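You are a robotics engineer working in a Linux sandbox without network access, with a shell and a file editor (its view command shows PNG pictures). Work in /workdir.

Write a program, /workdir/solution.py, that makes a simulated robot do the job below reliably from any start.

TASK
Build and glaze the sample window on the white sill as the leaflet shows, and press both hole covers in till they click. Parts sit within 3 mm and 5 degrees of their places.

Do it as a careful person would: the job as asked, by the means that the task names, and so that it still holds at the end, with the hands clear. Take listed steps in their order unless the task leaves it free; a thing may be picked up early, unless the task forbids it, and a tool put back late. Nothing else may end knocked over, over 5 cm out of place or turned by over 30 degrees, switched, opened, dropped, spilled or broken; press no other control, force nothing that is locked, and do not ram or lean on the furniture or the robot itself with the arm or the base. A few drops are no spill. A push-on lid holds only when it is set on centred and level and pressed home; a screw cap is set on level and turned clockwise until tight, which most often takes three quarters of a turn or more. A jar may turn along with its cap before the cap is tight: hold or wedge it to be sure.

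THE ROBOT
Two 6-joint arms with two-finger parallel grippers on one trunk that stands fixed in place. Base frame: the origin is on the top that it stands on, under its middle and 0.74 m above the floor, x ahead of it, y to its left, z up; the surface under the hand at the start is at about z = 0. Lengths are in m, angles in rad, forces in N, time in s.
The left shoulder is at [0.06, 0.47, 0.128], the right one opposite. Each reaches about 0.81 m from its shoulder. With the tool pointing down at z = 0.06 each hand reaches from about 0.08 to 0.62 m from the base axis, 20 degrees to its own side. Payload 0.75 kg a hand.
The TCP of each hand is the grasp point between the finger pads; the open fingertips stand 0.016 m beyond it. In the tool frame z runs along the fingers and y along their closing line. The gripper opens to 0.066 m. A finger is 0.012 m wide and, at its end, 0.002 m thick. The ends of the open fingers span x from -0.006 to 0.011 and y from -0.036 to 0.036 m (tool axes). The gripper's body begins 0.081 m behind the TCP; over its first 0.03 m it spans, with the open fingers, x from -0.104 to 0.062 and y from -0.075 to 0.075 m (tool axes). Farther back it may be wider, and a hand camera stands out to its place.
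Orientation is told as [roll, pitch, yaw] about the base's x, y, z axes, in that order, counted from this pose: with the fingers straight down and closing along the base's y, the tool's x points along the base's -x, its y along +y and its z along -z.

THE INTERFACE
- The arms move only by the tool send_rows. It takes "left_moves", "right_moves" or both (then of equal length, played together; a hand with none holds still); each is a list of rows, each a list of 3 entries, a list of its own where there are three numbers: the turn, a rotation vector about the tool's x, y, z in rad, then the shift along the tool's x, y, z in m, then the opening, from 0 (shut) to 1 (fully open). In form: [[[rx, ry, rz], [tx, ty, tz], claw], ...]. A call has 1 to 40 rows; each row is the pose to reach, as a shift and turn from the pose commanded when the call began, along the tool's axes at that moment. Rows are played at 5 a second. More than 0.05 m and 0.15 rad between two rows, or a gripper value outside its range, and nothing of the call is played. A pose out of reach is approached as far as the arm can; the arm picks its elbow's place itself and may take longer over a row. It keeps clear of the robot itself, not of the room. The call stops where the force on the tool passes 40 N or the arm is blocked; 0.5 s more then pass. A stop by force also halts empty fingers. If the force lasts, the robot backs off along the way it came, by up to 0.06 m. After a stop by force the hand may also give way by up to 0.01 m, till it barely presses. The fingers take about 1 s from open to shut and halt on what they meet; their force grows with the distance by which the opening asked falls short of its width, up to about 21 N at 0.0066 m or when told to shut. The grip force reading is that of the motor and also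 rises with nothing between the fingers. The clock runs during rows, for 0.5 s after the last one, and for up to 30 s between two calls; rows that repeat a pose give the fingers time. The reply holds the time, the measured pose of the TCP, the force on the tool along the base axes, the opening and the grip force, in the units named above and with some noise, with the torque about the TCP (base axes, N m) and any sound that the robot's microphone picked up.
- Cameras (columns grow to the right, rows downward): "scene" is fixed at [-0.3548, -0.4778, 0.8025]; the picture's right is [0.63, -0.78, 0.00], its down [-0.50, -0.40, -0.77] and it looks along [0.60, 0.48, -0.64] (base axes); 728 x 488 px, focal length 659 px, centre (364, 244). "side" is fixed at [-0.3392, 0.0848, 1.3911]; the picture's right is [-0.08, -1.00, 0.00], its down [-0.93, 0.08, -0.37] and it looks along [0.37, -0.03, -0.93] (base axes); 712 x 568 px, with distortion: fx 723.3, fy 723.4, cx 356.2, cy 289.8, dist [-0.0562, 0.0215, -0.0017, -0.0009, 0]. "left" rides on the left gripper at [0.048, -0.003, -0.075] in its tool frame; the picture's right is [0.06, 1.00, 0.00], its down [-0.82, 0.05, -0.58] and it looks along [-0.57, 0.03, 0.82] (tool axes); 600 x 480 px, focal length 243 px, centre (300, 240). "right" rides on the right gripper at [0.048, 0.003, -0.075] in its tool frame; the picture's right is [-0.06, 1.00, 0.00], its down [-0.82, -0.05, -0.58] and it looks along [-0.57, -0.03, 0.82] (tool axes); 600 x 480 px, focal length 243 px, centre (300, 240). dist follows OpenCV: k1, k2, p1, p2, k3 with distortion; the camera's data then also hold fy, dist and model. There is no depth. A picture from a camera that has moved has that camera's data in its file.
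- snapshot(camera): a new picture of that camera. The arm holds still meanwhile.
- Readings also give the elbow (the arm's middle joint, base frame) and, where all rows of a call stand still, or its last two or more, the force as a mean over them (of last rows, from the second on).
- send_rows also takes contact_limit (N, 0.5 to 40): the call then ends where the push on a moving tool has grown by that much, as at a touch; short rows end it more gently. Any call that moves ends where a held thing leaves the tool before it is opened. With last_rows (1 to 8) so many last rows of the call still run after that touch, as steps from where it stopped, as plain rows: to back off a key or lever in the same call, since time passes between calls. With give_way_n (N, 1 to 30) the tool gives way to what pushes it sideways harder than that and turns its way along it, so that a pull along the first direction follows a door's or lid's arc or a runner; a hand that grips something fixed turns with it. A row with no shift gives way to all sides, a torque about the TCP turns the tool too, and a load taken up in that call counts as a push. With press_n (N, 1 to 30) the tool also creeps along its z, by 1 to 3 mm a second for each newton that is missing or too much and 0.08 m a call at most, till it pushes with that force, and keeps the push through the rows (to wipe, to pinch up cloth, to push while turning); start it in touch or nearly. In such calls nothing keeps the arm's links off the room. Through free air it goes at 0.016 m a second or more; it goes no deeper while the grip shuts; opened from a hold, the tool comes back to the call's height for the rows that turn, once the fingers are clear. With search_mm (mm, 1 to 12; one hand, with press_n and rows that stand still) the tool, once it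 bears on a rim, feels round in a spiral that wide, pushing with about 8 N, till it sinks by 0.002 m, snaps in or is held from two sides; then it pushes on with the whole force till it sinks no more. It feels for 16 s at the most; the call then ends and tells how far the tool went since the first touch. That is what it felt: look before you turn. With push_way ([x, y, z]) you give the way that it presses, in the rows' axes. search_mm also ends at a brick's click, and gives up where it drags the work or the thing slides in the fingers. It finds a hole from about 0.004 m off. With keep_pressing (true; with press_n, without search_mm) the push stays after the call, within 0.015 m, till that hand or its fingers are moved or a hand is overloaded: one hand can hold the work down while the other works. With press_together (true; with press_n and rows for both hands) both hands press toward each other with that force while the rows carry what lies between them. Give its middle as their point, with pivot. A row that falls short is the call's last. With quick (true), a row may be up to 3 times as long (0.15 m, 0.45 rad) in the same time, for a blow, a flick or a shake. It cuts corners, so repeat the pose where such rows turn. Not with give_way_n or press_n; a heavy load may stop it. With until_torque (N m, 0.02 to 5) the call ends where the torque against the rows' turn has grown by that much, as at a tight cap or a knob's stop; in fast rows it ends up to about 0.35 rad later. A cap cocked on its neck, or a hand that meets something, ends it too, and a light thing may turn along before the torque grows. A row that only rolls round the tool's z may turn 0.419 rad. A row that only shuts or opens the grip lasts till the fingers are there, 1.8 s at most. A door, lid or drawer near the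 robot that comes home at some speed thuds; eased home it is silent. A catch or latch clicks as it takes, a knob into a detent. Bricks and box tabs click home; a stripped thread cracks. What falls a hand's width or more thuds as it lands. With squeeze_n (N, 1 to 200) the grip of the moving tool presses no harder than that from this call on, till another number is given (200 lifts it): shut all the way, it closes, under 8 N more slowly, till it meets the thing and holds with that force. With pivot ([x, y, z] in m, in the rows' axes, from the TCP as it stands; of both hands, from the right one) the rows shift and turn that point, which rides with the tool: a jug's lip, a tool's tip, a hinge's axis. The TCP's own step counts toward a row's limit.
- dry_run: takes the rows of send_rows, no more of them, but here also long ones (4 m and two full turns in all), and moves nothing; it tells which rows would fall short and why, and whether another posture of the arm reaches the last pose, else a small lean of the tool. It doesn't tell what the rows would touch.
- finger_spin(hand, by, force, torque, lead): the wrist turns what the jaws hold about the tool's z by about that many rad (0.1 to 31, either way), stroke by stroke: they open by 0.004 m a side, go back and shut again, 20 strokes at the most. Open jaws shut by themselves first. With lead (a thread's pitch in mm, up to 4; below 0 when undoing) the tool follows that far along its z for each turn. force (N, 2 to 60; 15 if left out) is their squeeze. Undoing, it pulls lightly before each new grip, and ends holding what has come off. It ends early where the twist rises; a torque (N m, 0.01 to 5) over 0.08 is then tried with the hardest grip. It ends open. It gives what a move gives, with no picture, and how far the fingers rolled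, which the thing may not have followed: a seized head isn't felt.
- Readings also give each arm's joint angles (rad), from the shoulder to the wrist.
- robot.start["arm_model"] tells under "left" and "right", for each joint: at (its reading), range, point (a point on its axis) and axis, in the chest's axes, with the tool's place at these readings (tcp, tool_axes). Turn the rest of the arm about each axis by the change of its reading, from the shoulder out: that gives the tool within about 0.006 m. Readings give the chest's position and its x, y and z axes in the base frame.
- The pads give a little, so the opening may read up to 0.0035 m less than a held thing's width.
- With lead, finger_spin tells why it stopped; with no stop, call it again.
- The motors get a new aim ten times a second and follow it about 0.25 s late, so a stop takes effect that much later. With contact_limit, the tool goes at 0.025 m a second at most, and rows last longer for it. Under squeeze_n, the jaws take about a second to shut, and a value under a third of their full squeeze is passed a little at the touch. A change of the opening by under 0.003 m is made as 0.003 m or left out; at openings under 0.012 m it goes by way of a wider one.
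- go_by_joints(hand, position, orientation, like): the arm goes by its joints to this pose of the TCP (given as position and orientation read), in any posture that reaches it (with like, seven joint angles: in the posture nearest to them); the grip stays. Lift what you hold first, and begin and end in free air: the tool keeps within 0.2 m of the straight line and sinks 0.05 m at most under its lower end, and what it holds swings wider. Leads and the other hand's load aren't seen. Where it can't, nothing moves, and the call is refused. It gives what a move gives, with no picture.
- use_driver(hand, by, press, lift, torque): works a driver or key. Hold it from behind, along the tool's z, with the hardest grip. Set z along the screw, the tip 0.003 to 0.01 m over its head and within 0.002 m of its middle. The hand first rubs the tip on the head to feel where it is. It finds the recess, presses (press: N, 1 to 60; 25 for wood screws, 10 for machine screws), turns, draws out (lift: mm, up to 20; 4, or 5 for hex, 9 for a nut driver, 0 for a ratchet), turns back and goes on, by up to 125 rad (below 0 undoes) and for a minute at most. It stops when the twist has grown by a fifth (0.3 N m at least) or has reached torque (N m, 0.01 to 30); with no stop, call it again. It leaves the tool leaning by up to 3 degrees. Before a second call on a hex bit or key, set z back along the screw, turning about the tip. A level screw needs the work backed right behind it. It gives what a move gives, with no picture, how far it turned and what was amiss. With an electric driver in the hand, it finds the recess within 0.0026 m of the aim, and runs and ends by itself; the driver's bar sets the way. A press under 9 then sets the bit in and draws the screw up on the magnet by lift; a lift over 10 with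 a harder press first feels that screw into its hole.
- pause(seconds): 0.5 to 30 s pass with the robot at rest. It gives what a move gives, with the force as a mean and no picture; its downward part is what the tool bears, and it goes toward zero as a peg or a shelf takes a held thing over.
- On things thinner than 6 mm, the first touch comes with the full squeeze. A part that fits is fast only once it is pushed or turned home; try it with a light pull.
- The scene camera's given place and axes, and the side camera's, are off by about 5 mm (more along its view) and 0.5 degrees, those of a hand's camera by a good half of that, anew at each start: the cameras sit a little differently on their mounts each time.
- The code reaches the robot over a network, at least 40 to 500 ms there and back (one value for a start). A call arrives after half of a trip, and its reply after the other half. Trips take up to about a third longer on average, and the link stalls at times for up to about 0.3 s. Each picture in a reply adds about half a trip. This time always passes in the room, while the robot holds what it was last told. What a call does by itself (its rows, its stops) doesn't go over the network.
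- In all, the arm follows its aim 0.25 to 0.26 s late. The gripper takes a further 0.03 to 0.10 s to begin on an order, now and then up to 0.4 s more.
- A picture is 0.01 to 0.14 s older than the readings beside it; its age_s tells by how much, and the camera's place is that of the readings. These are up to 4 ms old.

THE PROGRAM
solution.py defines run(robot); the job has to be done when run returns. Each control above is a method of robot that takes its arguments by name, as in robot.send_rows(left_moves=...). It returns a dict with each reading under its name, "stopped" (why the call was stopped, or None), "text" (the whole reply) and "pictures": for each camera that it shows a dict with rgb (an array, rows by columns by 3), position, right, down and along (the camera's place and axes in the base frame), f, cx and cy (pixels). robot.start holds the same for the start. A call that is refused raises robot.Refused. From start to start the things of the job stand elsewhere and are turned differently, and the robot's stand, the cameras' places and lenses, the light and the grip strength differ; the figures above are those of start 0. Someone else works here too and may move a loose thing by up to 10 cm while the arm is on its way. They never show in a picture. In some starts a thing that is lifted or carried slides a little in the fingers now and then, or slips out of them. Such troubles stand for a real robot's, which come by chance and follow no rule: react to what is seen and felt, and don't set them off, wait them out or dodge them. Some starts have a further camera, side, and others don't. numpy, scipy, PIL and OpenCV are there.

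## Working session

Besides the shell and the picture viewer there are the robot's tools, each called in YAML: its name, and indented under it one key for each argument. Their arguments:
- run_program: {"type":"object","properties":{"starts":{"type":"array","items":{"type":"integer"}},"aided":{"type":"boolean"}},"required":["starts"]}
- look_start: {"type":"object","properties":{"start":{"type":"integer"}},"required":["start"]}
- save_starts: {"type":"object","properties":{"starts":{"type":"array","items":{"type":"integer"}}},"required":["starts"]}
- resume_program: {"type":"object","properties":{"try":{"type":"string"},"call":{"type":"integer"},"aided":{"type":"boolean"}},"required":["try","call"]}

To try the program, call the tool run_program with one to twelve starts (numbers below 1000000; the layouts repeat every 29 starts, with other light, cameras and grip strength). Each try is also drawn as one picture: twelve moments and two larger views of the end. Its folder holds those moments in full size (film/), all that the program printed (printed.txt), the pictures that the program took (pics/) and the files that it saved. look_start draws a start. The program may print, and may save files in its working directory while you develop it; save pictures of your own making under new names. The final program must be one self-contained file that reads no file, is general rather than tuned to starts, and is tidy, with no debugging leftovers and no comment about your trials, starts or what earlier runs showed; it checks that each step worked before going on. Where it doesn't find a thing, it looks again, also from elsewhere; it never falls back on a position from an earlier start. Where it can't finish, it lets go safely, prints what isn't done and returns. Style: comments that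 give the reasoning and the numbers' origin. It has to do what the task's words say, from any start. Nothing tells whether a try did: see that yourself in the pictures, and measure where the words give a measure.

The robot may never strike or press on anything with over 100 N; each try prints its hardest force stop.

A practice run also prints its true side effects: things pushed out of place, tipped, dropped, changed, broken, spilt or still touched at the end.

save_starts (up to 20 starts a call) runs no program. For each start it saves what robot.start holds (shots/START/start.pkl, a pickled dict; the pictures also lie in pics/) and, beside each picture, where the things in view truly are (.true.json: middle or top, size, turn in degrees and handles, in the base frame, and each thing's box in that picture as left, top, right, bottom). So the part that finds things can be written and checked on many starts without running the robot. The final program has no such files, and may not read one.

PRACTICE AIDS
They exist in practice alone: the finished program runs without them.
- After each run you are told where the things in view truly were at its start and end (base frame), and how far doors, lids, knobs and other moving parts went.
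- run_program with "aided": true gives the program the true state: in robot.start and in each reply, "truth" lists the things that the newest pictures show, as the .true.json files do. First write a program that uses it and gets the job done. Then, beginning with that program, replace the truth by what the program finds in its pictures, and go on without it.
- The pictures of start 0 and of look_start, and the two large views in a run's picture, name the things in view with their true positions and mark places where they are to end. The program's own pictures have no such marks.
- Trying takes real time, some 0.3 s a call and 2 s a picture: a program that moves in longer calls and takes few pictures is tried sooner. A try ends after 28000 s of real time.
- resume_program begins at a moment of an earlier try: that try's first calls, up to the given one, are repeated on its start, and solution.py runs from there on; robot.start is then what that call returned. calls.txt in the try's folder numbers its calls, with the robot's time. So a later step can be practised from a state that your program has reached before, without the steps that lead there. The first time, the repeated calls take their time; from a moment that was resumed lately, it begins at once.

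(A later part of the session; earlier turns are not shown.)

View /workdir/runs/044_start2066/film.png

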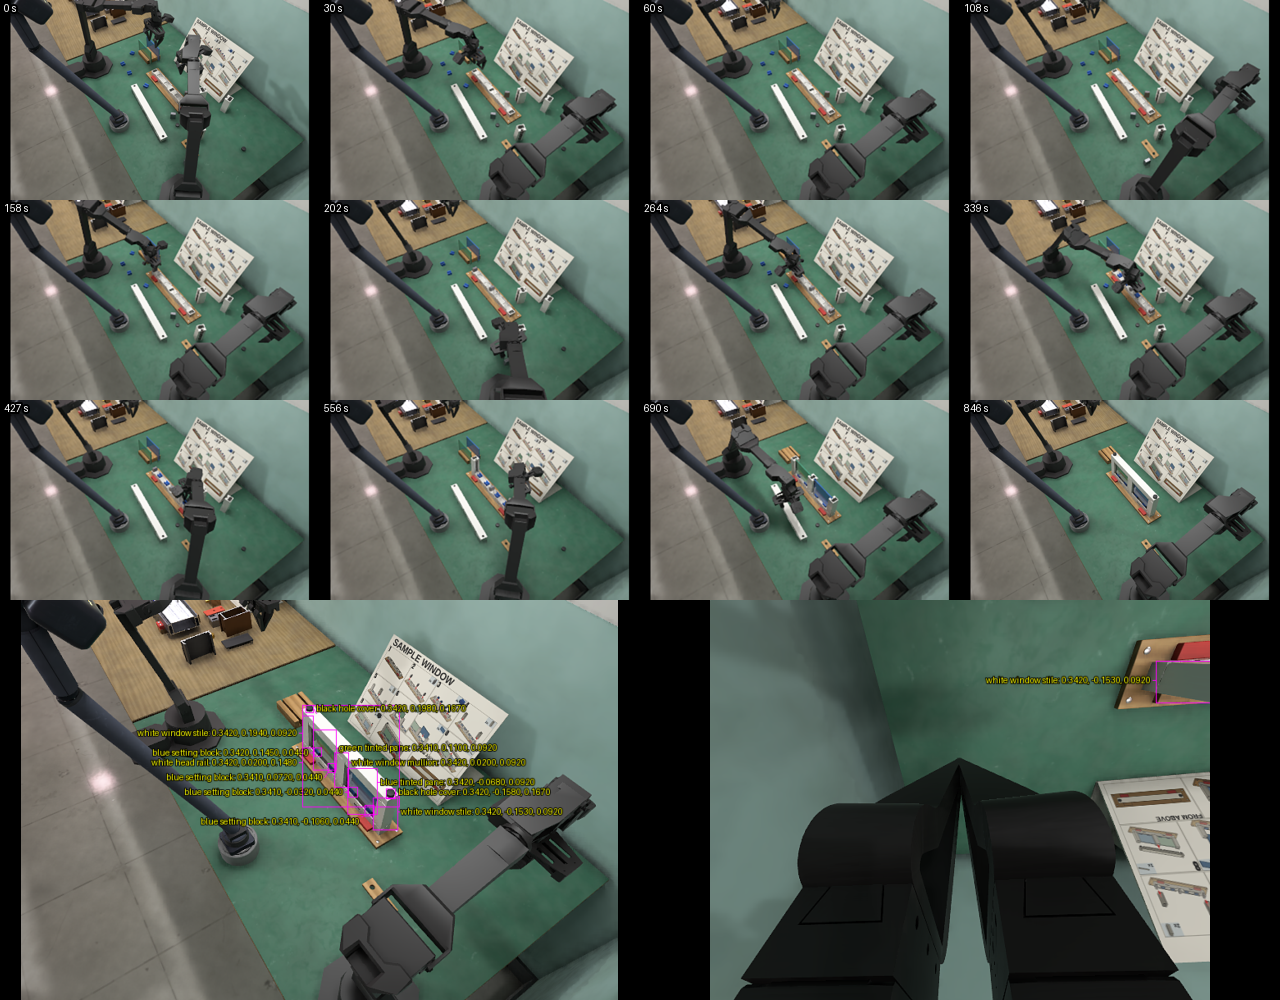

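View /workdir/runs/044_start2065/film.png

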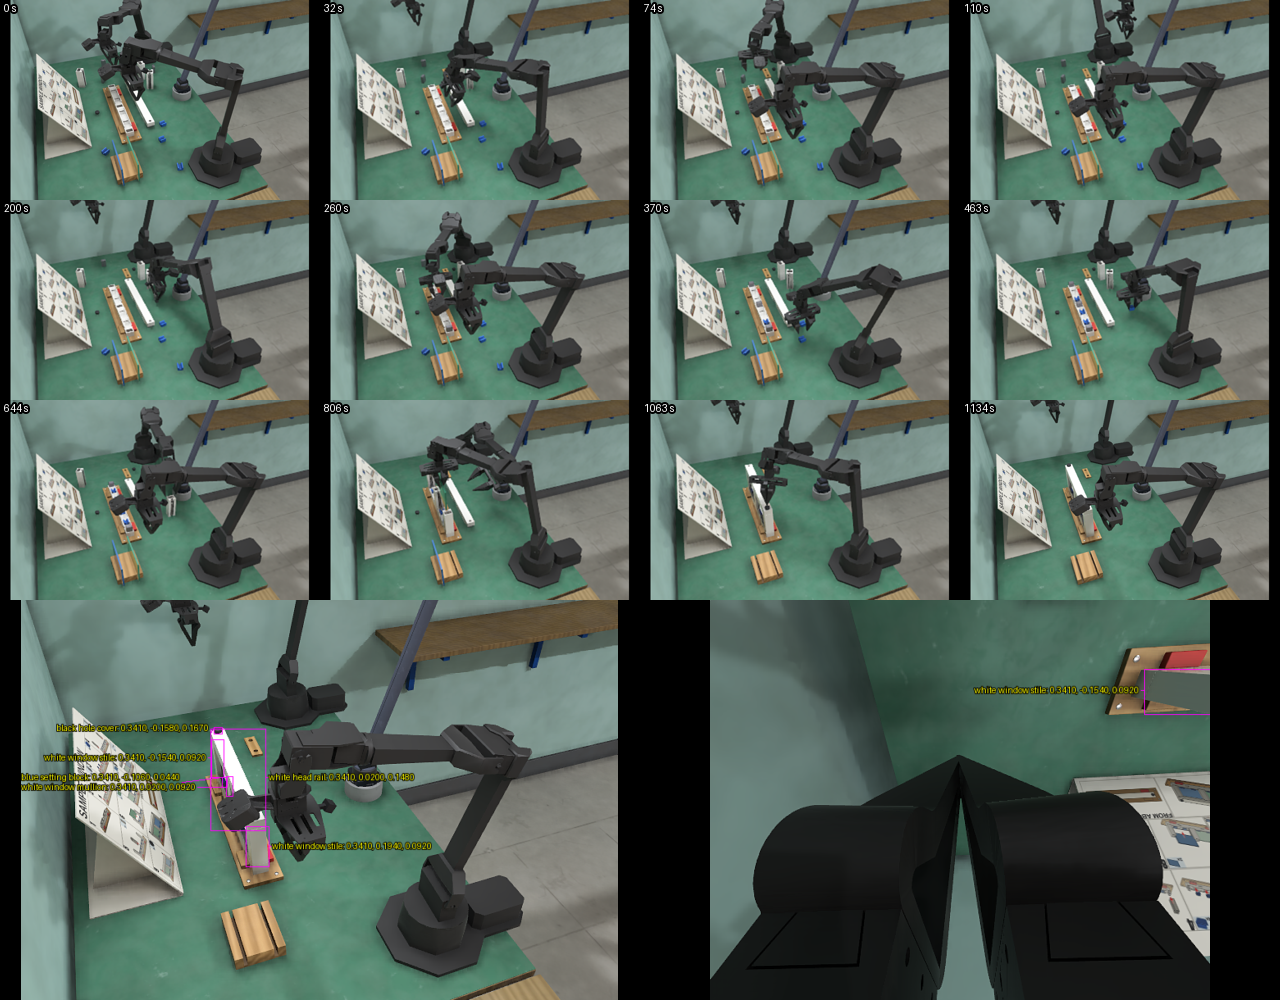

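```bash
cd /workdir/runs/044_start2066 && awk '{print $4}' calls.txt | sort | uniq -c; awk 'NF>4' calls.txt | head; tail -60 calls.txt | awk '{printf "%s:%s:%s ", $1,$2,$4}'; echo; ls pics | tail -5; cat pics/$(ls pics | grep json | tail -1) | head -c 600; echo; grep -n "def \|^class " ../../solution.py | sed -n 1,200p | awk -F'[:(]' '{printf "%s:%s; ", $1,$2}'
```

```text
     42 dry_run
    349 send_rows
    176 snapshot
508:763.0:snapshot 509:763.8:send_rows 510:772.4:send_rows 511:772.5:snapshot 512:773.4:send_rows 513:773.4:snapshot 514:774.3:send_rows 515:775.3:send_rows 516:777.1:send_rows 517:777.1:snapshot 518:778.0:send_rows 519:779.2:send_rows 520:779.2:snapshot 521:780.4:send_rows 522:781.2:send_rows 523:782.2:send_rows 524:783.1:send_rows 525:784.1:send_rows 526:785.3:send_rows 527:786.5:send_rows 528:787.8:send_rows 529:789.4:send_rows 530:791.0:send_rows 531:793.0:send_rows 532:794.1:send_rows 533:799.0:send_rows 534:801.8:send_rows 535:801.9:snapshot 536:803.1:send_rows 537:804.1:send_rows 538:804.9:send_rows 539:804.9:snapshot 540:805.8:send_rows 541:806.9:send_rows 542:807.9:send_rows 543:813.7:send_rows 544:813.8:snapshot 545:815.0:send_rows 546:815.0:snapshot 547:816.1:send_rows 548:824.6:send_rows 549:824.7:snapshot 550:825.7:send_rows 551:825.8:snapshot 552:826.8:send_rows 553:827.7:send_rows 554:829.5:send_rows 555:829.5:snapshot 556:830.5:send_rows 557:831.7:send_rows 558:831.8:snapshot 559:833.0:send_rows 560:833.8:send_rows 561:834.7:send_rows 562:835.7:send_rows 563:836.7:send_rows 564:837.8:send_rows 565:839.0:send_rows 566:840.2:send_rows 567:846.5:send_rows 
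596_right.png
600_right.json
600_right.png
603_right.json
603_right.png
{"position": [0.3835, -0.1562, 0.3053], "right": [-0.029, -0.9995, 0.0019], "down": [-0.8426, 0.0254, 0.5379], "along": [-0.5377, 0.0139, -0.843], "f": 243.3, "cx": 300.0, "cy": 240.0, "age_s": 0.029}
28:class Trouble; 32:class Hopeless; 40:def turn; 51:def shift; 58:def flat_pose; 63:def inverse; 71:def apply; 79:def from_twist; 87:def to_twist; 91:def yaw_of; 95:def norm; 99:def grid; 104:def best_of; 134:def arm_frames; 143:def forward; 147:def solve_joints; 162:def in_range; 174:def ring; 178:def rectangle; 182:def uprights; 186:def circle; 191:def box; 195:def box_edges; 200:def patch; 205:class Shape; 210:    def __init__; 227:def box_skin; 240:def make_jig; 272:def make_spigot; 282:def make_block; 298:def make_post; 326:def make_pane; 334:def make_rail; 359:def make_cover; 369:def make_rack; 379:def make_tray; 385:def make_leaflet; 396:def make_stand; 413:def joined; 415:    def moved; 435:def finger_corners; 439:def ramp; 443:def given_pose; 450:class View; 453:    def __init__; 470:    def pose; 476:    def project; 480:    def pixels; 486:    def mask_fingers; 498:    def tone; 503:    def classes; 531:def hidden; 541:def blocked; 550:def colour_score; 557:def climb; 573:def outline_edges; 588:def edge_samples; 609:def cross_sections; 621:def best_peak; 632:def twist_jacobian; 639:class Fit; 643:    def __init__; 655:def fit_edges; 690:def best_fit; 694:def fit_mount; 741:class Link; 744:    def __init__; 748:    def call; 759:class Arm; 763:    def __init__; 776:    def start_afresh; 782:    def reading; 786:    def gap; 789:    def read_pose; 794:    def read_joints; 801:    def joints_for_camera; 805:    def joints; 808:    def pose; 811:    def solve; 814:    def longest_slide; 819:    def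 look; 822:    def dead_band; 828:    def rows; 833:    def in_steps; 842:    def play; 864:    def allowed; 879:    def follow; 896:    def grip; 902:    def glide; 914:    def stir; 946:def densely; 951:def hand_boxes; 956:def box_corners; 960:def box_distance; 970:def near_points; 976:def hand_clearance; 987:def hand_corners; 992:def hand_height; 996:def part_clearance; 1002:class Thing; 1005:    def __init__; 1013:    def middle; 1016:    def lose; 1021:class Room; 1022:    def __init__; 1027:    def other; 1030:    def blockers; 1034:    def obstacles; 1037:    def is_free; 1042:    def built; 1046:    def intrusion; 1051:    def hand; 1057:    def arm_points; 1068:    def lowest; 1076:    def from_walls; 1084:    def clearance; 1101:    def leeway; 1109:    def rise; 1123:    def way_up; 1128:    def routes; 1146:    def allows_for_slide; 1155:    def route; 1158:        def worth; 1168:    def travel; 1182:    def park; 1189:    def viewpoints; 1203:    def go_to_any; 1216:    def look_at; 1230:    def watch; 1255:def flat_search; 1259:    def score; 1269:def twist_carrier; 1277:class Calibration; 1280:    def __init__; 1286:    def see_fingers; 1293:    def count; 1296:    def see_sill; 1303:            def cameras; 1322:    def misses; 1337:    def solve; 1340:            def flat; 1358:def grounded; 1364:def resting; 1385:def resting_fit; 1391:def turned_fit; 1394:    def best; 1415:def alike_fits; 1428:class Finder; 1431:    def __init__; 1447:    def explain; 1458:    def score; 1470:    def candidates; 1481:        def score; 1498:    def sights; 1509:    def find; 1516:        def gain; 1519:        def accept; 1544:    def tumbled_fits; 1560:        def score; 1572:    def find_fallen; 1589:    def find_panes; 1611:class Survey; 1614:    def __init__; 1623: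    def first_look; 1636:    def find_leaflet; 1640:    def refit_leaflet; 1651:    def calibrate; 1672:    def sweep; 1681:    def look_round; 1690:    def missing; 1693:    def search; 1707:    def run; 1717:    def find_missing; 1752:class Grasps; 1758:    def __init__; 1775:def post_grasps; 1796:def symmetries; 1805:class Stop; 1811:    def __init__; 1836:    def way; 1839:    def exact; 1851:    def best; 1856:    def usable; 1868:def cheapest; 1881:def free_poses; 1891:def resting_place; 1906:def plan_shove; 1930:class Carry; 1934:    def __init__; 1941:class Planner; 1944:    def __init__; 1954:    def direct; 1960:    def by_the_table; 1969:        def leg; 1977:    def choose; 1995:class Place; 2001:    def __init__; 2008:def window; 2034:def offset; 2039:def between_pads; 
```

```bash
cd /workdir && cat dev.py | head -60; cat y1.py | head -60; wc -l spy.py
```

```text
import glob, os, pickle, signal, time, sys, numpy as np, cv2
np.set_printoptions(precision=2,suppress=True,linewidth=200)
def source(upto='99'):
    return ''.join(open(f).read() for f in sorted(glob.glob('/workdir/src/*.py')) if os.path.basename(f)[:2]<=upto)
def load(g,upto='99'):
    for f in sorted(glob.glob('/workdir/src/*.py')):
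        if os.path.basename(f)[:2]<=upto: exec(compile(open(f).read(),f,'exec'),g)
class Refused(Exception): pass
class Still:
    Refused=Refused
    def __init__(s,start): s.start=start
def draw(g,view,camera,shape,pose,im=None,sc=1,col=(255,0,255),blockers=()):
    if im is None: im=cv2.resize(view.rgb[...,::-1],None,fx=sc,fy=sc,interpolation=cv2.INTER_CUBIC)
    _,uv,_=g['edge_samples'](view,camera,shape,pose,blockers,spacing=2.5/sc); q=((uv+.5)*sc-.5).round().astype(int); im[q[:,1],q[:,0]]=col
    return im
def build(upto='99'):
    open('/workdir/full.py','w').write(source(upto))
def pack(r):
    r=dict(r)
    if r.get('pictures'): r['pictures']={k:{**c,'rgb':cv2.imencode('.png',np.asarray(c['rgb']),[cv2.IMWRITE_PNG_COMPRESSION,1])[1]} for k,c in r['pictures'].items()}
    return r
def unpack(r):
    r=dict(r)
    if r.get('pictures'): r['pictures']={k:{**c,'rgb':cv2.imdecode(c['rgb'],1)} for k,c in r['pictures'].items()}
    return r
def alarm(*a): raise End('dev alarm')
class Logged:
    def __init__(s,robot,n=0,limit=400,seconds=900):
        s.limit=limit; s.seconds=seconds; s.t0=time.time(); signal.signal(signal.SIGALRM,alarm); signal.alarm(int(seconds+900)); s.r=robot; s.start=robot.start; s.Refused=robot.Refused; s.f=open('log.pkl','wb'); s.n=n; s.put('start',{},robot.start); s.truth=robot.start.get('truth')
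    def put(s,name,k,r): pickle.dump((name,k,pack(r)),s.f); s.f.flush()
    def __getattr__(s,name):
        if name.startswith('_'): raise AttributeError(name)
        def f(**k):
            s.n+=1
            if s.n>s.limit or time.time()-s.t0>s.seconds: raise End('dev limit: %d calls, %.0f s'%(s.n,time.time()-s.t0))
            try: r=getattr(s.r,name)(**k)
            except s.Refused as e: s.put(name,k,{'refused':str(e)}); raise
            s.put(name,k,r)
            if name=='snapshot': s.truth=r.get('truth')
            return r
        return f
def rundir(run): return glob.glob('/workdir/runs/%03d_*'%run)[0] if isinstance(run,int) else run
def readlog(run):
    out=[]; f=open(rundir(run)+'/log.pkl','rb')
    while True:
        try: out.append(pickle.load(f))
        except EOFError: return out
class End(BaseException): pass
class Replay:
    Refused=Refused
    def __init__(s,run,n=0,stop=None):
        s.L=readlog(run); s.start=unpack(s.L[0][2]); s.n=n; s.stop=stop; s.truth=s.start.get('truth')
    def __getattr__(s,name):
        if name.startswith('_'): raise AttributeError(name)
        def f(**k):
            s.n+=1
            if s.n>=len(s.L) or s.n==s.stop: raise End('end of log at %d'%s.n)
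            nm,kk,r=s.L[s.n]
            if nm!=name or set(k)!=set(kk): raise End('diverged at %d: %s %s for %s %s'%(s.n,name,list(k),nm,list(kk)))
            if 'refused' in r: raise Refused(r['refused'])
import spy,dev,full,sys,os,json
FROM=json.load(open('/workdir/from.json'))
def run(robot):
    if FROM:
        robot=dev.Logged(robot,n=int(FROM[-7:-4]),limit=2500,seconds=2400); job=dev.restore(FROM,robot,full); full.Survey.run=lambda s:None
    else:
        robot=dev.Logged(robot,limit=1500,seconds=2400); job=full.Job(robot)
    spy.install(robot,job)
    try: job.run()
    finally: sys.stdout.flush()
125 spy.py
```

```bash
cd /workdir && sed -n 738,944p solution.py
```

```text
          'right': from_twist([0.0476, 0.0028, -0.0755, -0.4691, -0.4981, 1.5740])}


class Link:
    """The robot, with its newest readings."""

    def __init__(self, robot):
        self.robot, self.readings = robot, robot.start
        self.clicks = 0     # how many have been heard so far

    def call(self, name, **arguments):
        try:
            reply = getattr(self.robot, name)(**arguments)
        except self.robot.Refused as refusal:
            raise Trouble(f'{name} was refused: {refusal}') from refusal
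        if 'left_position' in reply:
            self.readings = reply
        self.clicks += bool(re.search('snap|click', str(reply.get('heard'))))
        return reply


class Arm:
    """One arm. Poses and joints are true ones unless they are called read or aim: the true
    joints are the read ones plus offsets, which calibration finds."""

    def __init__(self, link, side):
        self.link, self.side = link, side
        start = link.robot.start
        self.shoulder = np.add(start['chest position'], start['arm_model'][side]['point'][1]).round(3)
        self.offsets = np.zeros(6)
        self.mount = MOUNTS[side]
        # A picture's camera place differs from the tool's reading by a fixed shift.
        seen = given_pose(start['pictures'][side]) @ inverse(MOUNTS[side])
        self.camera_bias = shift(*(self.read_pose() - seen)[:3, 3])
        self.start_afresh()
        self.opening = FULL_GAP
        self.holding = None

    def start_afresh(self):
        """At the start and after a stop, the robot aims at where the hand is read."""
        self.aim = self.read_joints()
        self.lag = np.zeros(6)      # by how much the joints would rest behind the aim without friction
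        self.doubt = 10.0           # the variance of lag, in units of one move's scatter

    def reading(self, name):
        return self.link.readings[f'{self.side}_{name}']

    @property
    def gap(self):
        return self.reading('finger_gap')

    def read_pose(self):
        pose = shift(*self.reading('position'))
        pose[:3, :3] = Rotation.from_euler('xyz', self.reading('orientation')).as_matrix()
        return pose @ TOOL_DOWN

    def read_joints(self):
        q = solve_joints(self.shoulder, self.read_pose())
        if np.isnan(q).any():       # fully stretched: the coarser joint readings will do
            q = np.array(self.reading('joint angles'))[[0, 1, 3, 4, 5, 6]]
            q = q * ([-1, 1, 1, -1, 1, -1] if self.side == 'left' else 1)
        return q

    def joints_for_camera(self, camera):
        q = solve_joints(self.shoulder, self.camera_bias @ camera @ inverse(MOUNTS[self.side]))
        return self.read_joints() if np.isnan(q).any() else q

    def joints(self):
        return self.read_joints() + self.offsets

    def pose(self):
        return forward(self.shoulder, self.joints())

    def solve(self, tool):
        return solve_joints(self.shoulder, tool)

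    def longest_slide(self):
        """How far the held part could slide down before it leaves the pads."""
        tool, thing = self.pose(), self.holding
        return apply(tool @ thing.in_hand, thing.shape.corners)[:, 2].max() - apply(tool, PAD)[2]

    def look(self):
        return View(self.link.call('snapshot', camera=self.side)['pictures'][self.side], self)

    def dead_band(self):
        """How far each joint's aim must lead it before friction lets it move (rad), measured with
        small steps in free air. The shoulder's friction grows with its load, so with the reach."""
        reach = norm((apply(self.pose(), [0, 0, -HAND_LENGTH]) - self.shoulder)[:2])
        return np.array([2.6, max(30 * reach, 6.0), 7.0, 3.0, 3.6, 2.7]) * 1e-3

    def rows(self, aims):
        poses = inverse(forward(self.shoulder, self.aim)) @ forward(self.shoulder, aims)
        claw = float(np.clip(self.opening / FULL_GAP, 0, 1))
        return [[twist[3:].tolist(), twist[:3].tolist(), claw] for twist in to_twist(poses)]

    def in_steps(self, aims):
        """The aims, with more in between where a row would be longer than the robot allows
        (0.05 m, 0.15 rad): after a hard push the last aim lies far from where the hand is."""
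        path = np.vstack([self.aim, aims])
        poses = forward(self.shoulder, path)
        steps = to_twist(inverse(poses[:-1]) @ poses[1:])
        counts = np.maximum(norm(steps[:, :3]) / 0.045, norm(steps[:, 3:]) / 0.14).astype(int) + 1
        return np.vstack([np.linspace(a, b, count + 1)[1:] for a, b, count in zip(path, path[1:], counts)])

    def play(self, aims, free=True, **options):
        """Send rows of aimed joints; tells why the robot stopped, if it did.

        A move that ends free of touch tells the lag. Each move also scatters by about 0.6 mm,
        which must not be chased, so the lag is averaged over the moves in one posture."""
        aims = self.in_steps(aims)
        for first in range(0, len(aims), 40):
            part = aims[first:first + 40]
            expected = before = self.read_joints()
            reply = self.link.call('send_rows', **{f'{self.side}_moves': self.rows(part)}, **options)
            if reply['stopped'] or 'out of reach' in reply['text']:
                self.start_afresh()
                return reply['stopped'] or 'out of reach'
            self.aim, band = part[-1], self.dead_band()
            for rest in part - self.lag:
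                expected = np.clip(expected, rest - band, rest + band)
            self.doubt += 0.2 + (norm(expected - before) / 0.15) ** 2
            if free:
                self.lag = self.lag + (expected - self.read_joints()) * self.doubt / (self.doubt + 1)
                self.doubt /= self.doubt + 1
        return None

    def allowed(self, goal):
        """Whether the robot, which keeps its own distance from its foot, would go down to this
        pose. The aim leads the hand by some millimetres, so it is asked for a little more."""
        inward = self.shoulder[:2] - goal[:2, 3]
        if norm(inward) > 0.21:
            return True
        beyond = shift(*(inward / norm(inward) * 3 * MM), np.array([0.2, 0.1, -3 * MM]))
        over = self.solve(beyond @ goal) - self.offsets
        if np.isnan(over).any():
            return False
        aims = np.vstack([np.linspace(self.aim, over[0], 14)[1:], over[1:]])
        reply = self.link.call('dry_run', **{f'{self.side}_moves': self.rows(aims)})
        short = re.search(r'fall short: row ([\d, ]+)', reply['text'])
        return not short or str(len(aims)) not in re.findall(r'\d+', short.group(1))

    def follow(self, path, speed=0.03):
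        """Move through these joints with at most speed metres a row, easing in and out."""
        path = np.vstack([self.aim, np.asarray(path) - self.offsets + self.lag])
        fine = np.vstack([np.linspace(a, b, 8, endpoint=False) for a, b in zip(path, path[1:])] + [path[-1]])
        poses = forward(self.shoulder, fine)
        steps = to_twist(inverse(poses[:-1]) @ poses[1:])
        # A row may turn 0.15 rad; 0.12 leaves room for the bends between the fine steps.
        rows = np.maximum.reduce([norm(steps[:, :3]) / speed, norm(steps[:, 3:]) / 0.12,
                                  np.abs(np.diff(fine, axis=0)).max(1) / 0.12]) + 1e-6
        along = np.r_[0, np.cumsum(rows)]
        for count in range(1, 400):
            pace = np.minimum(np.minimum(np.arange(1, count + 1), np.arange(count, 0, -1)) / 2.5, 1)
            if pace.sum() >= along[-1]:
                break
        marks = np.cumsum(pace) / pace.sum() * along[-1]
        return self.play(np.stack([np.interp(marks, along, fine[:, j]) for j in range(6)], 1))

    def grip(self, opening):
        """Take the strain off the joints, so that the hand stays put, then move the fingers."""
        self.play([self.read_joints() + self.lag], free=False)
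        self.opening = float(np.clip(opening, 0, FULL_GAP))
        self.play([self.aim], free=False)

    def glide(self, goal, pace=0.012, **options):
        """Straight to goal from where the hand has got to, with each joint's lag and dead band
        made up for."""
        pose, q = self.pose(), self.joints()
        twist = to_twist(inverse(pose) @ goal)
        count = int(max(norm(twist[:3]) / pace, norm(twist[3:]) / 0.06)) + 1
        steps = self.solve(pose @ from_twist(np.linspace(0, twist, count + 1)[1:])) - q
        if np.isnan(steps).any() or np.abs(np.diff(steps, axis=0, prepend=0)).max() > 0.4:
            return 'out of reach'
        push = self.dead_band() * np.clip(steps / 0.002, -1, 1)
        return self.play(self.read_joints() + self.lag + steps + push, **options)

    def stir(self, goal, radius):
        """Sink slowly onto goal while circling. Joints that keep moving don't stick, so a chamfer
        can guide what is held under a light push."""
        share = np.arange(1, 41) / 40
        circle = radius * ramp(share, 1, 0.8) * np.exp(2j * np.pi * 6 * share)
        height = (self.pose() - goal)[2, 3] * ramp(share, 0.8, 0)
        steps = self.solve(shift(circle.real, circle.imag, height) @ goal) - self.joints()
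        if np.isnan(steps).any() or np.abs(steps).max() > 0.4:
            return 'out of reach'
        push = self.dead_band() * np.clip(np.diff(steps, axis=0, prepend=0) / 0.0008, -1, 1)
        return self.play(self.read_joints() + self.lag + steps + push, free=False)


# ---------------------------------------------------------------------------
# What stands where, and how the hands get past it
# ---------------------------------------------------------------------------

# Boxes round the hand in the tool frame, from its outline as the other hand's camera sees it.
# For a finger, y counts outward from its pad.
FINGER_BOXES = np.array([box(-3, 9.5, 0, 2.5, 12, 16.5), box(-6, 11, 0, 4.5, 6, 12), box(-9, 13, 0, 8, 0, 6),
                         box(-13, 15, 0, 13, -12, 0), box(-19, 19, 1, 19, -25, -12),
                         box(-29, 28, 3, 27, -73, -25)]) * MM
# The fingers' slide, the lump on its back, the camera and the wrist, each with 3 mm to spare.
BODY_BOXES = np.array([box(-33, 28, 0, 78, -108, -73), box(-110, -33, 0, 26, -142, -92),
                       box(28, 65, 0, 13, -97, -70), box(-45, 42, 0, 45, -230, -108)]) * MM
TRAVEL_FLOOR = 0.125        # over the tallest loose part, which someone may have moved unseen
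WIDE_BERTH = 0.018          # three times what a fast hand strays from its path
SLANTS = [np.zeros(2)] + [drift * np.array([np.cos(a), np.sin(a)])
                          for drift in (0.3, 0.7) for a in np.arange(8) * np.pi / 4]
SIGHT = np.array([-0.21, 0, 0.978])     # from the camera, the middle of what the fingers leave free
```

```bash
cd /workdir && sed -n 1990,2516p solution.py
```

```text
# ---------------------------------------------------------------------------
# The window, as the leaflet shows it
# ---------------------------------------------------------------------------

class Place:
    """Where a part belongs, in the sill's frame (mm).

    entry: how far over its seat it first meets what takes it. spare: how much wider than the
    part the fingers may open there."""

    def __init__(self, name, shape, y, z, yaw, entry, spare=12):
        self.name, self.shape, self.entry, self.spare = name, shape, entry * MM, spare * MM
        self.pose = shift(0, y * MM, z * MM) @ turn(2, yaw * DEG)
        self.watched = shape in (*PANES, RAIL)
        self.thing = None       # the part, once it is home


def window():
    """The places in the leaflet's order. Left is the robot's left, toward +y."""
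    posts = {'left': SOCKET_Y, 'middle': 0, 'right': -SOCKET_Y}
    block_z = SILL_TOP - RECESS_DEPTH
    rail_z = SILL_TOP + POST_HEIGHT - RAIL_SHOULDER
    places = [Place(f'{side} spigot', SPIGOT, y, SILL_TOP - SOCKET_DEPTH, 90, SOCKET_DEPTH)
              for side, y in posts.items()]
    places += [Place(f'setting block {n + 1}', BLOCK, y, block_z, 90, RECESS_DEPTH, spare=3.5)
               for n, y in enumerate(reversed(RECESS_Y))]
    places += [Place(f'{side} stile', STILE, posts[side], SILL_TOP, yaw, 46 - SOCKET_DEPTH)
               for side, yaw in (('left', -90), ('right', 90))]
    places.append(Place('mullion', MULLION, 0, SILL_TOP, 90, 46 - SOCKET_DEPTH))
    pane_z = block_z + 7.7
    places += [Place(shape.name, shape, y / 2, pane_z, 90, SILL_TOP + POST_HEIGHT - pane_z)
               for shape, y in ((GREEN_PANE, SOCKET_Y), (BLUE_PANE, -SOCKET_Y))]
    places.append(Place('head rail', RAIL, 0, rail_z, 90, RAIL_SHOULDER))
    # Till it is pressed, a cover rests on its catch, 2 mm short of home.
    places += [Place(f'{side} hole cover', COVER, posts[side], rail_z + RAIL_TOP - COVER_STEM + 2, 0, COVER_STEM - 2)
               for side in ('left', 'right')]
    return places


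# ---------------------------------------------------------------------------
# Taking, carrying and seating parts
# ---------------------------------------------------------------------------

def offset(pose, goal):
    """By how much pose misses goal: the shift of its origin and the turn, in the base's axes."""
    return np.r_[pose[:3, 3] - goal[:3, 3], to_twist(pose @ inverse(goal))[3:]]


def between_pads(in_hand, grasp):
    """The part's pose in the tool once the pads have centred it and turned it square to them."""
    twist = to_twist(shift(*-PAD) @ in_hand @ grasp @ shift(*PAD)) * [1, 0, 1, 0, 1, 0]
    return shift(*PAD) @ from_twist(twist) @ shift(*-PAD) @ inverse(grasp)


def leaning(end, along, height, tilt):
    """A pane's pose over its seat, with the lower corner at that end (1 or -1) moved along
    toward its groove and up by height, and the other corner raised by tilt."""
    corner = shift(end * PANE_HALF * MM)
    return corner @ shift(end * along, 0, height) @ turn(1, end * tilt) @ inverse(corner)


class Insertion:
    """Lowers a held part into its place, looking again at each stage: the arm's errors change
    with its posture, and the part may slide in the fingers at any time."""

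    def __init__(self, hands, arm, seat, place):
        self.hands, self.arm, self.seat, self.place = hands, arm, seat, place
        self.thing, self.entry = arm.holding, place.entry
        self.rim = apply(seat, [0, 0, self.entry])
        self.aim = seat     # the seat as this arm has to aim for it
        # If the arm reaches that high, even a part that has slid all the way arrives over the rim.
        heights = self.entry + np.array([arm.longest_slide() + 0.008, 0.03, 0.02, 0.013])
        self.hover = max(heights[in_range(arm.solve(self.tool(shift(z=heights))))], default=heights[-1])
        hands.room.travel(arm, arm.solve(self.tool(shift(z=self.hover))))
        poses = [shift(z=self.hover / 2), np.eye(4)] + (self.hook()[:1] if self.thing.shape in PANES else [])
        self.watched = place.watched and hands.room.watch(arm, self.rim, seat, self.tool(np.array(poses)))
        self.look()

    def tool(self, pose):
        """The tool's pose that has the part at this pose over its seat."""
        return self.aim @ pose @ inverse(self.thing.in_hand)

    def miss(self):
        return offset(self.arm.pose() @ self.thing.in_hand, self.aim)

    def look(self, guided=False):
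        headroom = max(self.miss()[2], 0) + 3 * MM
        self.aim = inverse(self.hands.see_held(self.arm, self.rim, self.watched, headroom, guided)) @ self.seat

    def is_in(self, height, guided=False):
        """Whether no corner is further than height from where it belongs: a part that has
        caught on a rim swings between the pads, and its other side sinks on."""
        self.look(guided)
        corners, miss = self.thing.shape.corners, self.miss()
        proud = apply(self.arm.pose() @ self.thing.in_hand, corners) - apply(self.aim, corners)
        return proud[:, 2].max() < height and norm(miss[:2]) < 5 * MM and norm(miss[3:5]) < 6 * DEG

    def hook(self):
        """A pane has 1.8 mm of play along its length and no chamfer to guide it. So one corner goes
        in first, 4 mm short of its groove's bottom, and moves up to that before the other follows.
        It leans the way that keeps the joints further from their stops."""
        def ease(poses):
            joints = self.arm.solve(self.tool(np.array(poses)))
            return np.nan_to_num(np.minimum(joints - JOINT_LOW, JOINT_HIGH - joints), nan=-1).min()

        steps = ((-2.3, 5, 6), (-2.3, -8, 6), (1.5, -8, 6), (1.5, -13, 0))
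        return max(([leaning(end, along * MM, self.entry + up * MM, tilt * DEG) for along, up, tilt in steps]
                    for end in (-1, 1)), key=ease)

    def attempt(self, aside):
        """Tells whether the part went all the way down, aimed that far aside."""
        arm, room, entry = self.arm, self.hands.room, self.entry

        def move(pose, **options):
            self.hands.move(arm, shift(*aside) @ self.tool(pose), **options)

        # A part that has slid may ask the fingers into the window, or the elbow to go straight.
        intrusion = room.intrusion(self.seat @ inverse(self.thing.in_hand), arm.gap)
        elbow = arm.solve(self.tool(shift(z=entry + 0.013)))[2]
        if intrusion > 3.5 * MM or not elbow > JOINT_LOW[2] - 0.05:
            raise Trouble(f'the {self.place.name} has shifted too far in the fingers')
        move(shift(z=entry + 0.013))
        self.look()
        depth = min(entry, 0.008)       # well past the chamfers, which are 2 to 5 mm high
        if self.thing.shape in PANES:
            for n, pose in enumerate(self.hook()):
                move(pose, pace=0.004, free=n == 0)
        else:
            move(shift(z=entry + 0.003))
            stopped = arm.stir(shift(*aside) @ self.tool(shift(z=entry - depth - 0.5 * MM)), 0.8 * MM)
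            if stopped:
                raise Trouble(stopped)
        if not self.is_in(entry - 0.45 * depth):
            return False
        guided = entry > 0.02
        if guided:
            move(shift(z=0.016), pace=0.008, free=False)
            self.look(guided)
        move(shift(z=-0.002), pace=0.005, free=False)
        if self.is_in(2 * MM, guided):
            return True
        # Pushed with 10 N and this near, it is past every rim; a clear pane's height shows no better.
        move(shift(z=-0.005), pace=0.005, free=False)
        return self.is_in(min(9 * MM, 0.55 * entry), guided)

    def draw_back(self):
        rise = min(self.entry + 0.02, self.hover) - self.miss()[2]
        self.hands.move(self.arm, shift(z=rise) @ self.arm.pose())
        self.look()


class Hands:
    def __init__(self, room, jig, places):
        self.room, self.jig, self.places = room, jig, places

    def move(self, arm, goal, **options):
        stopped = arm.glide(goal, **options)
        if stopped:
            raise Trouble(stopped)

    def see_loose(self, view, thing, slack):
        """Correct a resting part's pose from a close picture."""
        sights, blockers = [(view, view.pose)], self.opaque(thing)
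        reaches = (12, 8, 6, 4, 3, 2) if slack > 3 * MM else (6, 4, 3, 2)
        steps = np.array([[0, 0], [1, 0], [-1, 0], [0, 1], [0, -1]]) * slack
        fit = best_fit((resting_fit(thing.shape, shift(*step) @ thing.pose, sights, slack, reaches, blockers)
                        for step in steps), 0.65)
        if fit.merit < 0.45:
            thing.lose()
            raise Trouble(f'the {thing.shape.name} is not where it was')
        thing.pose, thing.clearness = fit.pose, fit.merit

    def was_mistaken(self, view, thing):
        """From afar a part's quarter turns look much alike, and so do a stile and the mullion.
        Tells whether this close picture has put such a mistake right."""
        shape, pose, sights, blockers = thing.shape, thing.pose, [(view, view.pose)], self.opaque(thing)
        if shape in (*PANES, RAIL):
            return False
        # Only a part that was once lost may have tumbled.
        turns = CUBE_TURNS if thing.last_seen is not None else turn(2, np.arange(4) * np.pi / 2)
        floor = (pose - grounded(shape, pose))[2, 3]
        starts = [shift(z=floor) @ grounded(shape, start)
                  for start in pose @ shift(*shape.middle) @ turns @ shift(*-shape.middle)]
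        rivals = [other for other in self.room.things if shape is STILE and other.shape is MULLION]
        fits = ((who, resting_fit(who.shape, start, sights, 4 * MM, (9, 6, 4, 3, 2), blockers))
                for who in [thing] + rivals if not who.fixed for start in starts)
        # The mullion's shape earns at most 0.8 of a stile's on a stile, and on the mullion no less
        # than that one even where the second groove hardly shows against something white.
        (who, fit), worth = best_of(fits, lambda pair: pair[1].worth * (1 if pair[0] is thing else 1.15))
        # Fits of one pose differ by 2 in 100 and a sample or two; the likest wrong one, a stile
        # on its head, loses 7 in 100.
        if worth < 1.04 * resting_fit(shape, pose, sights, 2 * MM, (3, 2), blockers).worth + 2:
            return False
        thing.pose, who.pose = who.pose, fit.pose
        return True

    def see_window(self, view, near):
        """The correction that brings this picture's arm into line with the sill, near that point."""
        room = self.room
        built = joined([(JIG, np.eye(4))] + [(p.shape, p.pose) for p in self.places if p.thing])
        blockers = [(a.holding.shape, a.pose() @ a.holding.in_hand) for a in room.arms if a.holding]
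        blockers += self.opaque(*[thing for thing in room.things if thing.fixed])
        fit = fit_edges(built, self.jig.pose, [(view, view.pose)], shift(*near),
                        [3 * MM, 3 * MM, 2 * MM, 0.01, 0.01, 0.01], (8, 6, 4, 3, 2), blockers)
        return self.jig.pose @ inverse(fit.pose) if fit.merit > 0.4 else np.eye(4)

    def sights(self, arm, near, watched):
        """New pictures with their cameras' poses, brought into line with the sill near that point.
        A watching hand sees what the working one can't: how far a long part, which that one's
        camera sees end on, sticks out each way."""
        views = [arm.look()] + [self.room.other(arm).look() for _ in range(watched)]
        for view in views:
            view.blockers = [self.room.hand(self.room.other(view.arm))]
        return [(view, view.pose if near is None else self.see_window(view, near) @ view.pose) for view in views]

    def opaque(self, *but):
        return [(shape, pose) for shape, pose in self.room.blockers(*but) if shape not in PANES]

    def see_held(self, arm, near=None, watched=False, headroom=1.0, guided=False):
        """Correct the pose of a part in the hand, where it may have slid down by up to headroom,
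        been pushed up or, unless it is guided, swung between the pads. Tells the correction for
        the arm near that point of the window."""
        thing, sights = arm.holding, self.sights(arm, near, watched)
        tool, blockers = sights[0][1] @ inverse(arm.mount), self.opaque(thing)
        pads = tool @ shift(*PAD)
        pads = pads @ turn(1, np.arctan2(-pads[2, 0], -pads[2, 2]))     # z as nearly down as the pads allow
        square = inverse(pads) @ tool @ between_pads(thing.in_hand, thing.grasp)
        # One camera's depth is 2 mm unsure, and must not pass for a slide to the side.
        sigma = np.array([(2 if watched else 0.7) * MM, 0.5 * MM, 2 * MM, 0.007, 0.04, 0.01])

        def fits(slides, swings):
            for slide, swing in itertools.product(slides, swings):
                start = pads @ shift(z=slide * MM) @ turn(1, swing * DEG) @ square
                yield fit_edges(thing.shape, start, sights, pads, sigma, (10, 7, 5, 3, 2), blockers)

        def change(fit):
            """In units of what the edges can't tell from no change: 1.5 mm and 2 degrees."""
            moved = to_twist(inverse(pads) @ fit.pose @ inverse(square))
            return max(norm(moved[:3]) / (1.5 * MM), abs(moved[4]) / (2 * DEG)), moved[2]

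        def merit(fit):
            """A slide is rare, so it has to fit clearly better; and the pads must still be on the part."""
            size, down = change(fit)
            if down > headroom or box_distance(apply(inverse(fit.pose), pads[None, :3, 3]), thing.shape.bulk) > 9 * MM:
                return 0
            return fit.merit - 0.1 * ramp(size, 1, 3)

        # The camera rides with the part. So if its edges show where they did, and about as
        # clearly, it hasn't moved; a wider search could only mistake the background for it.
        fit = fit_edges(thing.shape, pads @ square, sights, pads, sigma * [1, 1, 0.5, 1, 0.4, 1], (4, 3, 2), blockers)
        if fit.merit < max(0.8 * thing.clearness, 0.45) or change(fit)[0] > 1:
            fit, score = best_of(itertools.chain([fit], fits((*range(0, 41, 5), -5, -10), [0])), merit,
                                 max(0.95 * thing.clearness, 0.75))
            if score < 0.75 * thing.clearness and not guided:
                fit, score = best_of([fit, *fits((0, 7, 14, 22, 30, -7, -15), (-6, 6, -13, 13, -22, 22))], merit)
            if score < 0.38:
                raise Trouble(f'the {thing.shape.name} does not show in the hand as it should')
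        thing.clearness = (thing.clearness + fit.merit) / 2
        thing.in_hand = inverse(tool) @ fit.pose
        return sights[0][1] @ inverse(sights[0][0].pose)

    def take(self, carry):
        """Tells whether the part was taken; it isn't if it stands otherwise than the plan supposed."""
        room, arm, thing = self.room, carry.arm, carry.thing
        thing.pose = carry.start
        room.park(room.other(arm))
        arm.opening = carry.width + SPARE
        room.travel(arm, arm.solve(thing.pose @ carry.grasp @ shift(z=-BACK_OFF)))
        view = arm.look()
        self.see_loose(view, thing, 6 * MM)
        if self.was_mistaken(view, thing):
            return False
        if thing.shape is COVER and abs(thing.pose[2, 2]) > 0.9:    # round, so its turn means nothing
            thing.pose = shift(*(thing.pose - carry.start)[:3, 3]) @ carry.start
        moved = offset(thing.pose, carry.start)
        if norm(moved[:3]) > 8 * MM or norm(moved[3:]) > 8 * DEG:
            return False
        try:
            self.close_on(carry)
        except Trouble:
            arm.grip(carry.width + SPARE)
            arm.glide(arm.pose() @ shift(z=-BACK_OFF))
            raise
        arm.holding, thing.grasp = thing, carry.grasp
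        thing.in_hand = between_pads(inverse(arm.pose()) @ thing.pose, carry.grasp)
        self.move(arm, shift(z=carry.rise) @ arm.pose())
        return True

    def close_on(self, carry):
        arm, thing, tool = carry.arm, carry.thing, carry.thing.pose @ carry.grasp
        for back in (0.024, 0.01, 0, 0, 0, 0):
            self.move(arm, tool @ shift(z=-back))
            # A stretched arm may overshoot, and a block leaves the fingertips only 1.5 mm over the sill.
            if back == 0 and (np.abs(offset(arm.pose(), tool)[:3]) < np.array([2.5, 2.5, 1.8]) * MM).all():
                break
        self.see_loose(arm.look(), thing, 2 * MM)
        arm.grip(0)
        # The pads give by up to 3.5 mm.
        if not -3.7 * MM < arm.gap - carry.width < 1.5 * MM:
            thing.lose()
            raise Trouble(f'the fingers did not close on the {thing.shape.name}')

    def shove(self, thing):
        """For a part that no grasp suits. It is looked for afresh in any case, since it may
        also lie otherwise than it seemed to."""
        room, plan = self.room, thing.shape not in PANES and plan_shove(self.room, thing)
        try:
            if not plan:
                raise Trouble('no hand can bring it to its place')
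            arm, tools = plan
            thing.failed.append((arm, tools[0]))    # if another shove is needed, this one was no good
            room.park(room.other(arm))
            arm.grip(0)
            room.travel(arm, arm.solve(tools[0]))
            for tool in tools:
                self.move(arm, tool, pace=0.006)
            thing.pose = shift(*(tools[-1] - tools[0])[:3, 3]) @ thing.pose
        finally:
            thing.lose()

    def let_go(self, arm, spare):
        thing = arm.holding
        thing.pose = arm.pose() @ thing.in_hand
        arm.grip(arm.gap + MM + spare)
        arm.holding = thing.in_hand = None
        self.move(arm, arm.pose() @ shift(z=-BACK_OFF), pace=0.008)

    def set_down(self, arm, pose):
        thing, heights = arm.holding, np.array([0.035, 0.018, 0.008, -0.001])
        tools = shift(z=heights) @ pose @ inverse(thing.in_hand)
        self.room.travel(arm, arm.solve(tools[0]))
        watched = thing.shape in PANES and self.room.watch(arm, apply(pose, thing.shape.middle), pose, tools)
        try:
            self.see_held(arm, watched=watched)
        except Trouble:
            # If it has slid, it meets the table early, which only pushes it back up.
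            thing.in_hand = inverse(thing.grasp)
        for height in heights[1:]:
            stopped = arm.glide(shift(z=height) @ pose @ inverse(thing.in_hand), pace=0.007, free=height > 0)
            if stopped and self.room.lowest(arm, arm.pose()) > 0.015:
                raise Trouble(stopped)
            if stopped:
                break
        self.let_go(arm, SPARE)
        thing.pose = grounded(thing.shape, pose)
        self.see_loose(arm.look(), thing, 4 * MM)

    def seat(self, arm, seat, place):
        thing, insertion = arm.holding, Insertion(self, arm, seat, place)
        # The pads centre the part along their closing line. Across that the picture may be off by
        # more than the chamfers take up (2 mm), so further tries aim to either side.
        along, heard = arm.pose()[:3, 1] * [1, 1, 0], self.room.link.clicks
        for across, on in ((0, 0), (0, 0), (1.5, 0), (-1.5, 0), (0, 1.3), (0, -1.3), (3, 0), (-3, 0)):
            is_in = insertion.attempt((across * np.cross(along, Z) + on * along) * MM)
            if is_in or (thing.shape is COVER and self.room.link.clicks > heard):
                self.let_go(arm, place.spare)
                return self.check_seated(arm, thing, seat, place, insertion.watched)
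            insertion.draw_back()
        raise Trouble(f'the {place.name} does not go in')

    def check_seated(self, arm, thing, seat, place, watched):
        sights = self.sights(arm, apply(seat, [0, 0, place.entry]), watched)
        frame = shift(*apply(seat, thing.shape.middle))
        fits = (fit_edges(thing.shape, shift(z=up * MM) @ seat, sights, frame,
                          [1.2 * MM, 1.2 * MM, 2 * MM, 0.01, 0.01, 0.01], (8, 6, 4, 3, 2), self.opaque(thing))
                for up in (0, 4, 8))
        # It was felt to be down, so a higher pose has to fit clearly better.
        fit = best_of(fits, lambda some: some.merit - 0.08 * ramp(offset(some.pose, seat)[2], 2 * MM, 4 * MM), 0.7)[0]
        miss = offset(fit.pose, seat)
        if fit.merit < 0.4:
            thing.lose()
            raise Trouble(f'the {place.name} does not show in its place')
        thing.pose = fit.pose
        # What is down in its seat can't be far aside, so 2 mm of that are granted to the camera.
        if miss[2] > 2.7 * MM or norm(miss[:2]) > 4.5 * MM or norm(miss[3:5]) > 4 * DEG:
            raise Trouble(f'the {place.name} does not sit right')
        thing.pose = seat

    def press(self, arm, place, heard):
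        """Push a cover home with the shut fingertips, a little harder each time, till there have
        been more clicks than heard. The soft arm presses with about 2 N for each millimetre
        that it is aimed too deep, but a slanting hand with less than half of that."""
        room, top = self.room, apply(self.jig.pose @ place.pose, [0, 0, COVER_TOP * MM])
        for attempt in range(3):
            if room.link.clicks > heard:
                return
            if attempt or arm.pose()[2, 2] > -np.cos(30 * DEG):
                arm = min(room.arms, key=lambda some: norm(some.shoulder - top))
                room.park(room.other(arm))
                if not room.look_at(arm, top, 0.16 + 0.02 * attempt, but=room.things):
                    continue
            arm.grip(0)
            aim = apply(inverse(self.see_window(arm.look(), top)), top)
            tool = shift(*(aim - apply(arm.pose(), TIPS))) @ arm.pose()
            for height in (0.018, 0.007):
                self.move(arm, shift(z=height) @ tool)
            for depth in np.arange(0.002, 0.033, 0.003):
                if arm.glide(shift(z=-depth) @ tool, pace=0.005, free=False) or room.link.clicks > heard:
                    break
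            self.move(arm, shift(z=0.035) @ tool)
        if room.link.clicks == heard:
            raise Trouble('it does not click')

    def fit_cover(self, arm, seat, place):
        """Once a cover has clicked it is home, whatever goes wrong after that. It must not be
        pulled at again, since the rail would come up with it."""
        link, thing, heard = self.room.link, arm.holding, self.room.link.clicks
        try:
            self.seat(arm, seat, place)
            self.press(arm, place, heard)
        except Trouble:
            if link.clicks == heard:
                raise
            if arm.holding:
                self.let_go(arm, place.spare)
        thing.pose = seat

    def recover(self, arm):
        """After a step went wrong: end with the hand empty."""
        thing = arm.holding
        if thing and arm.gap < 3 * MM:
            thing.pose = arm.pose() @ thing.in_hand
            thing.lose()
            arm.holding = thing.in_hand = None
        elif thing:
            pose = resting_place(self.room, arm)
            if pose is None:
                raise Hopeless(f'there is no room to set the {thing.shape.name} down')
            self.set_down(arm, pose)


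# ---------------------------------------------------------------------------
# The job
# ---------------------------------------------------------------------------

class Job:
    def __init__(self, robot):
        self.room = Room(robot)
        self.survey = Survey(self.room)
        self.places = window()
        self.hands = Hands(self.room, self.survey.jig, self.places)
        self.latest = None      # the part that was last taken

    def planner(self, part, place):
        return Planner(self.room, part, place, self.survey.jig.pose @ place.pose)

    def plan(self, place, own):
        """The next carry toward bringing one of the parts own to this place; None if there is none."""
        room = self.room
        for part in own:
            carry = self.planner(part, place).choose()
            if carry:
                return carry
        # If it is only that other parts stand too close for the hand, set one aside.
        skin = apply(own[0].pose, place.shape.skin)
        gaps = {other: box_distance(apply(inverse(other.pose), skin), other.shape.bulk)
                for other in self.survey.parts if not other.fixed and other is not own[0]}
        near = [other for other in sorted(gaps, key=gaps.get) if gaps[other] < 0.08]
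        everything, room.things = room.things, [thing for thing in room.things if thing not in near]
        helps = near and self.planner(own[0], place).choose()
        room.things = everything
        for other in near if helps else []:
            its_place = next(p for p in self.places if p.shape is other.shape and not p.thing)
            carry = self.planner(other, its_place).by_the_table(RESTS[other.shape][0])
            if carry:
                return carry
        return None

    def step(self, place):
        """One carry toward filling this place."""
        hands, room = self.hands, self.room
        for arm in room.arms:
            hands.recover(arm)
        self.survey.find_missing()
        # Like parts are shared out from left to right, as their places are.
        own = sorted((part for part in self.survey.parts if part.shape is place.shape and not part.fixed),
                     key=lambda part: (part is not self.latest, -part.middle()[1]))
        carry = self.plan(place, own)
        if not carry:
            return hands.shove(own[0])
        thing = self.latest = carry.thing
        try:
            if not hands.take(carry):
                return
        except Trouble:
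            thing.failed.append((carry.arm, carry.start @ carry.grasp))
            raise
        thing.failed.clear()
        if not carry.place:
            return hands.set_down(carry.arm, carry.pose)
        (hands.fit_cover if place.shape is COVER else hands.seat)(carry.arm, carry.pose, place)
        thing.fixed, place.thing = True, thing

    def fill(self, place):
        for _ in range(12):
            if place.thing:
                return
            try:
                self.step(place)
            except Trouble as trouble:
                print(f'{place.name}: {trouble}')
        if not place.thing:
            raise Hopeless(f'the {place.name} could not be seated')

    def finish(self):
        for arm in self.room.arms:
            try:
                self.hands.recover(arm)
                self.room.park(arm)
            except (Trouble, Hopeless) as trouble:
                print(f'The {arm.side} hand could not be put away: {trouble}')

    def run(self):
        try:
            self.survey.run()
            for place in self.places:
                self.fill(place)
        except Exception as trouble:    # whatever it is, the hands must still be put away
            print(f'Stopped: {trouble!r}')
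        self.finish()
        undone = [place.name for place in self.places if not place.thing]
        print('Not done: ' + ', '.join(undone) if undone else 'The window is built and both covers have clicked.')


def run(robot):
    Job(robot).run()
```

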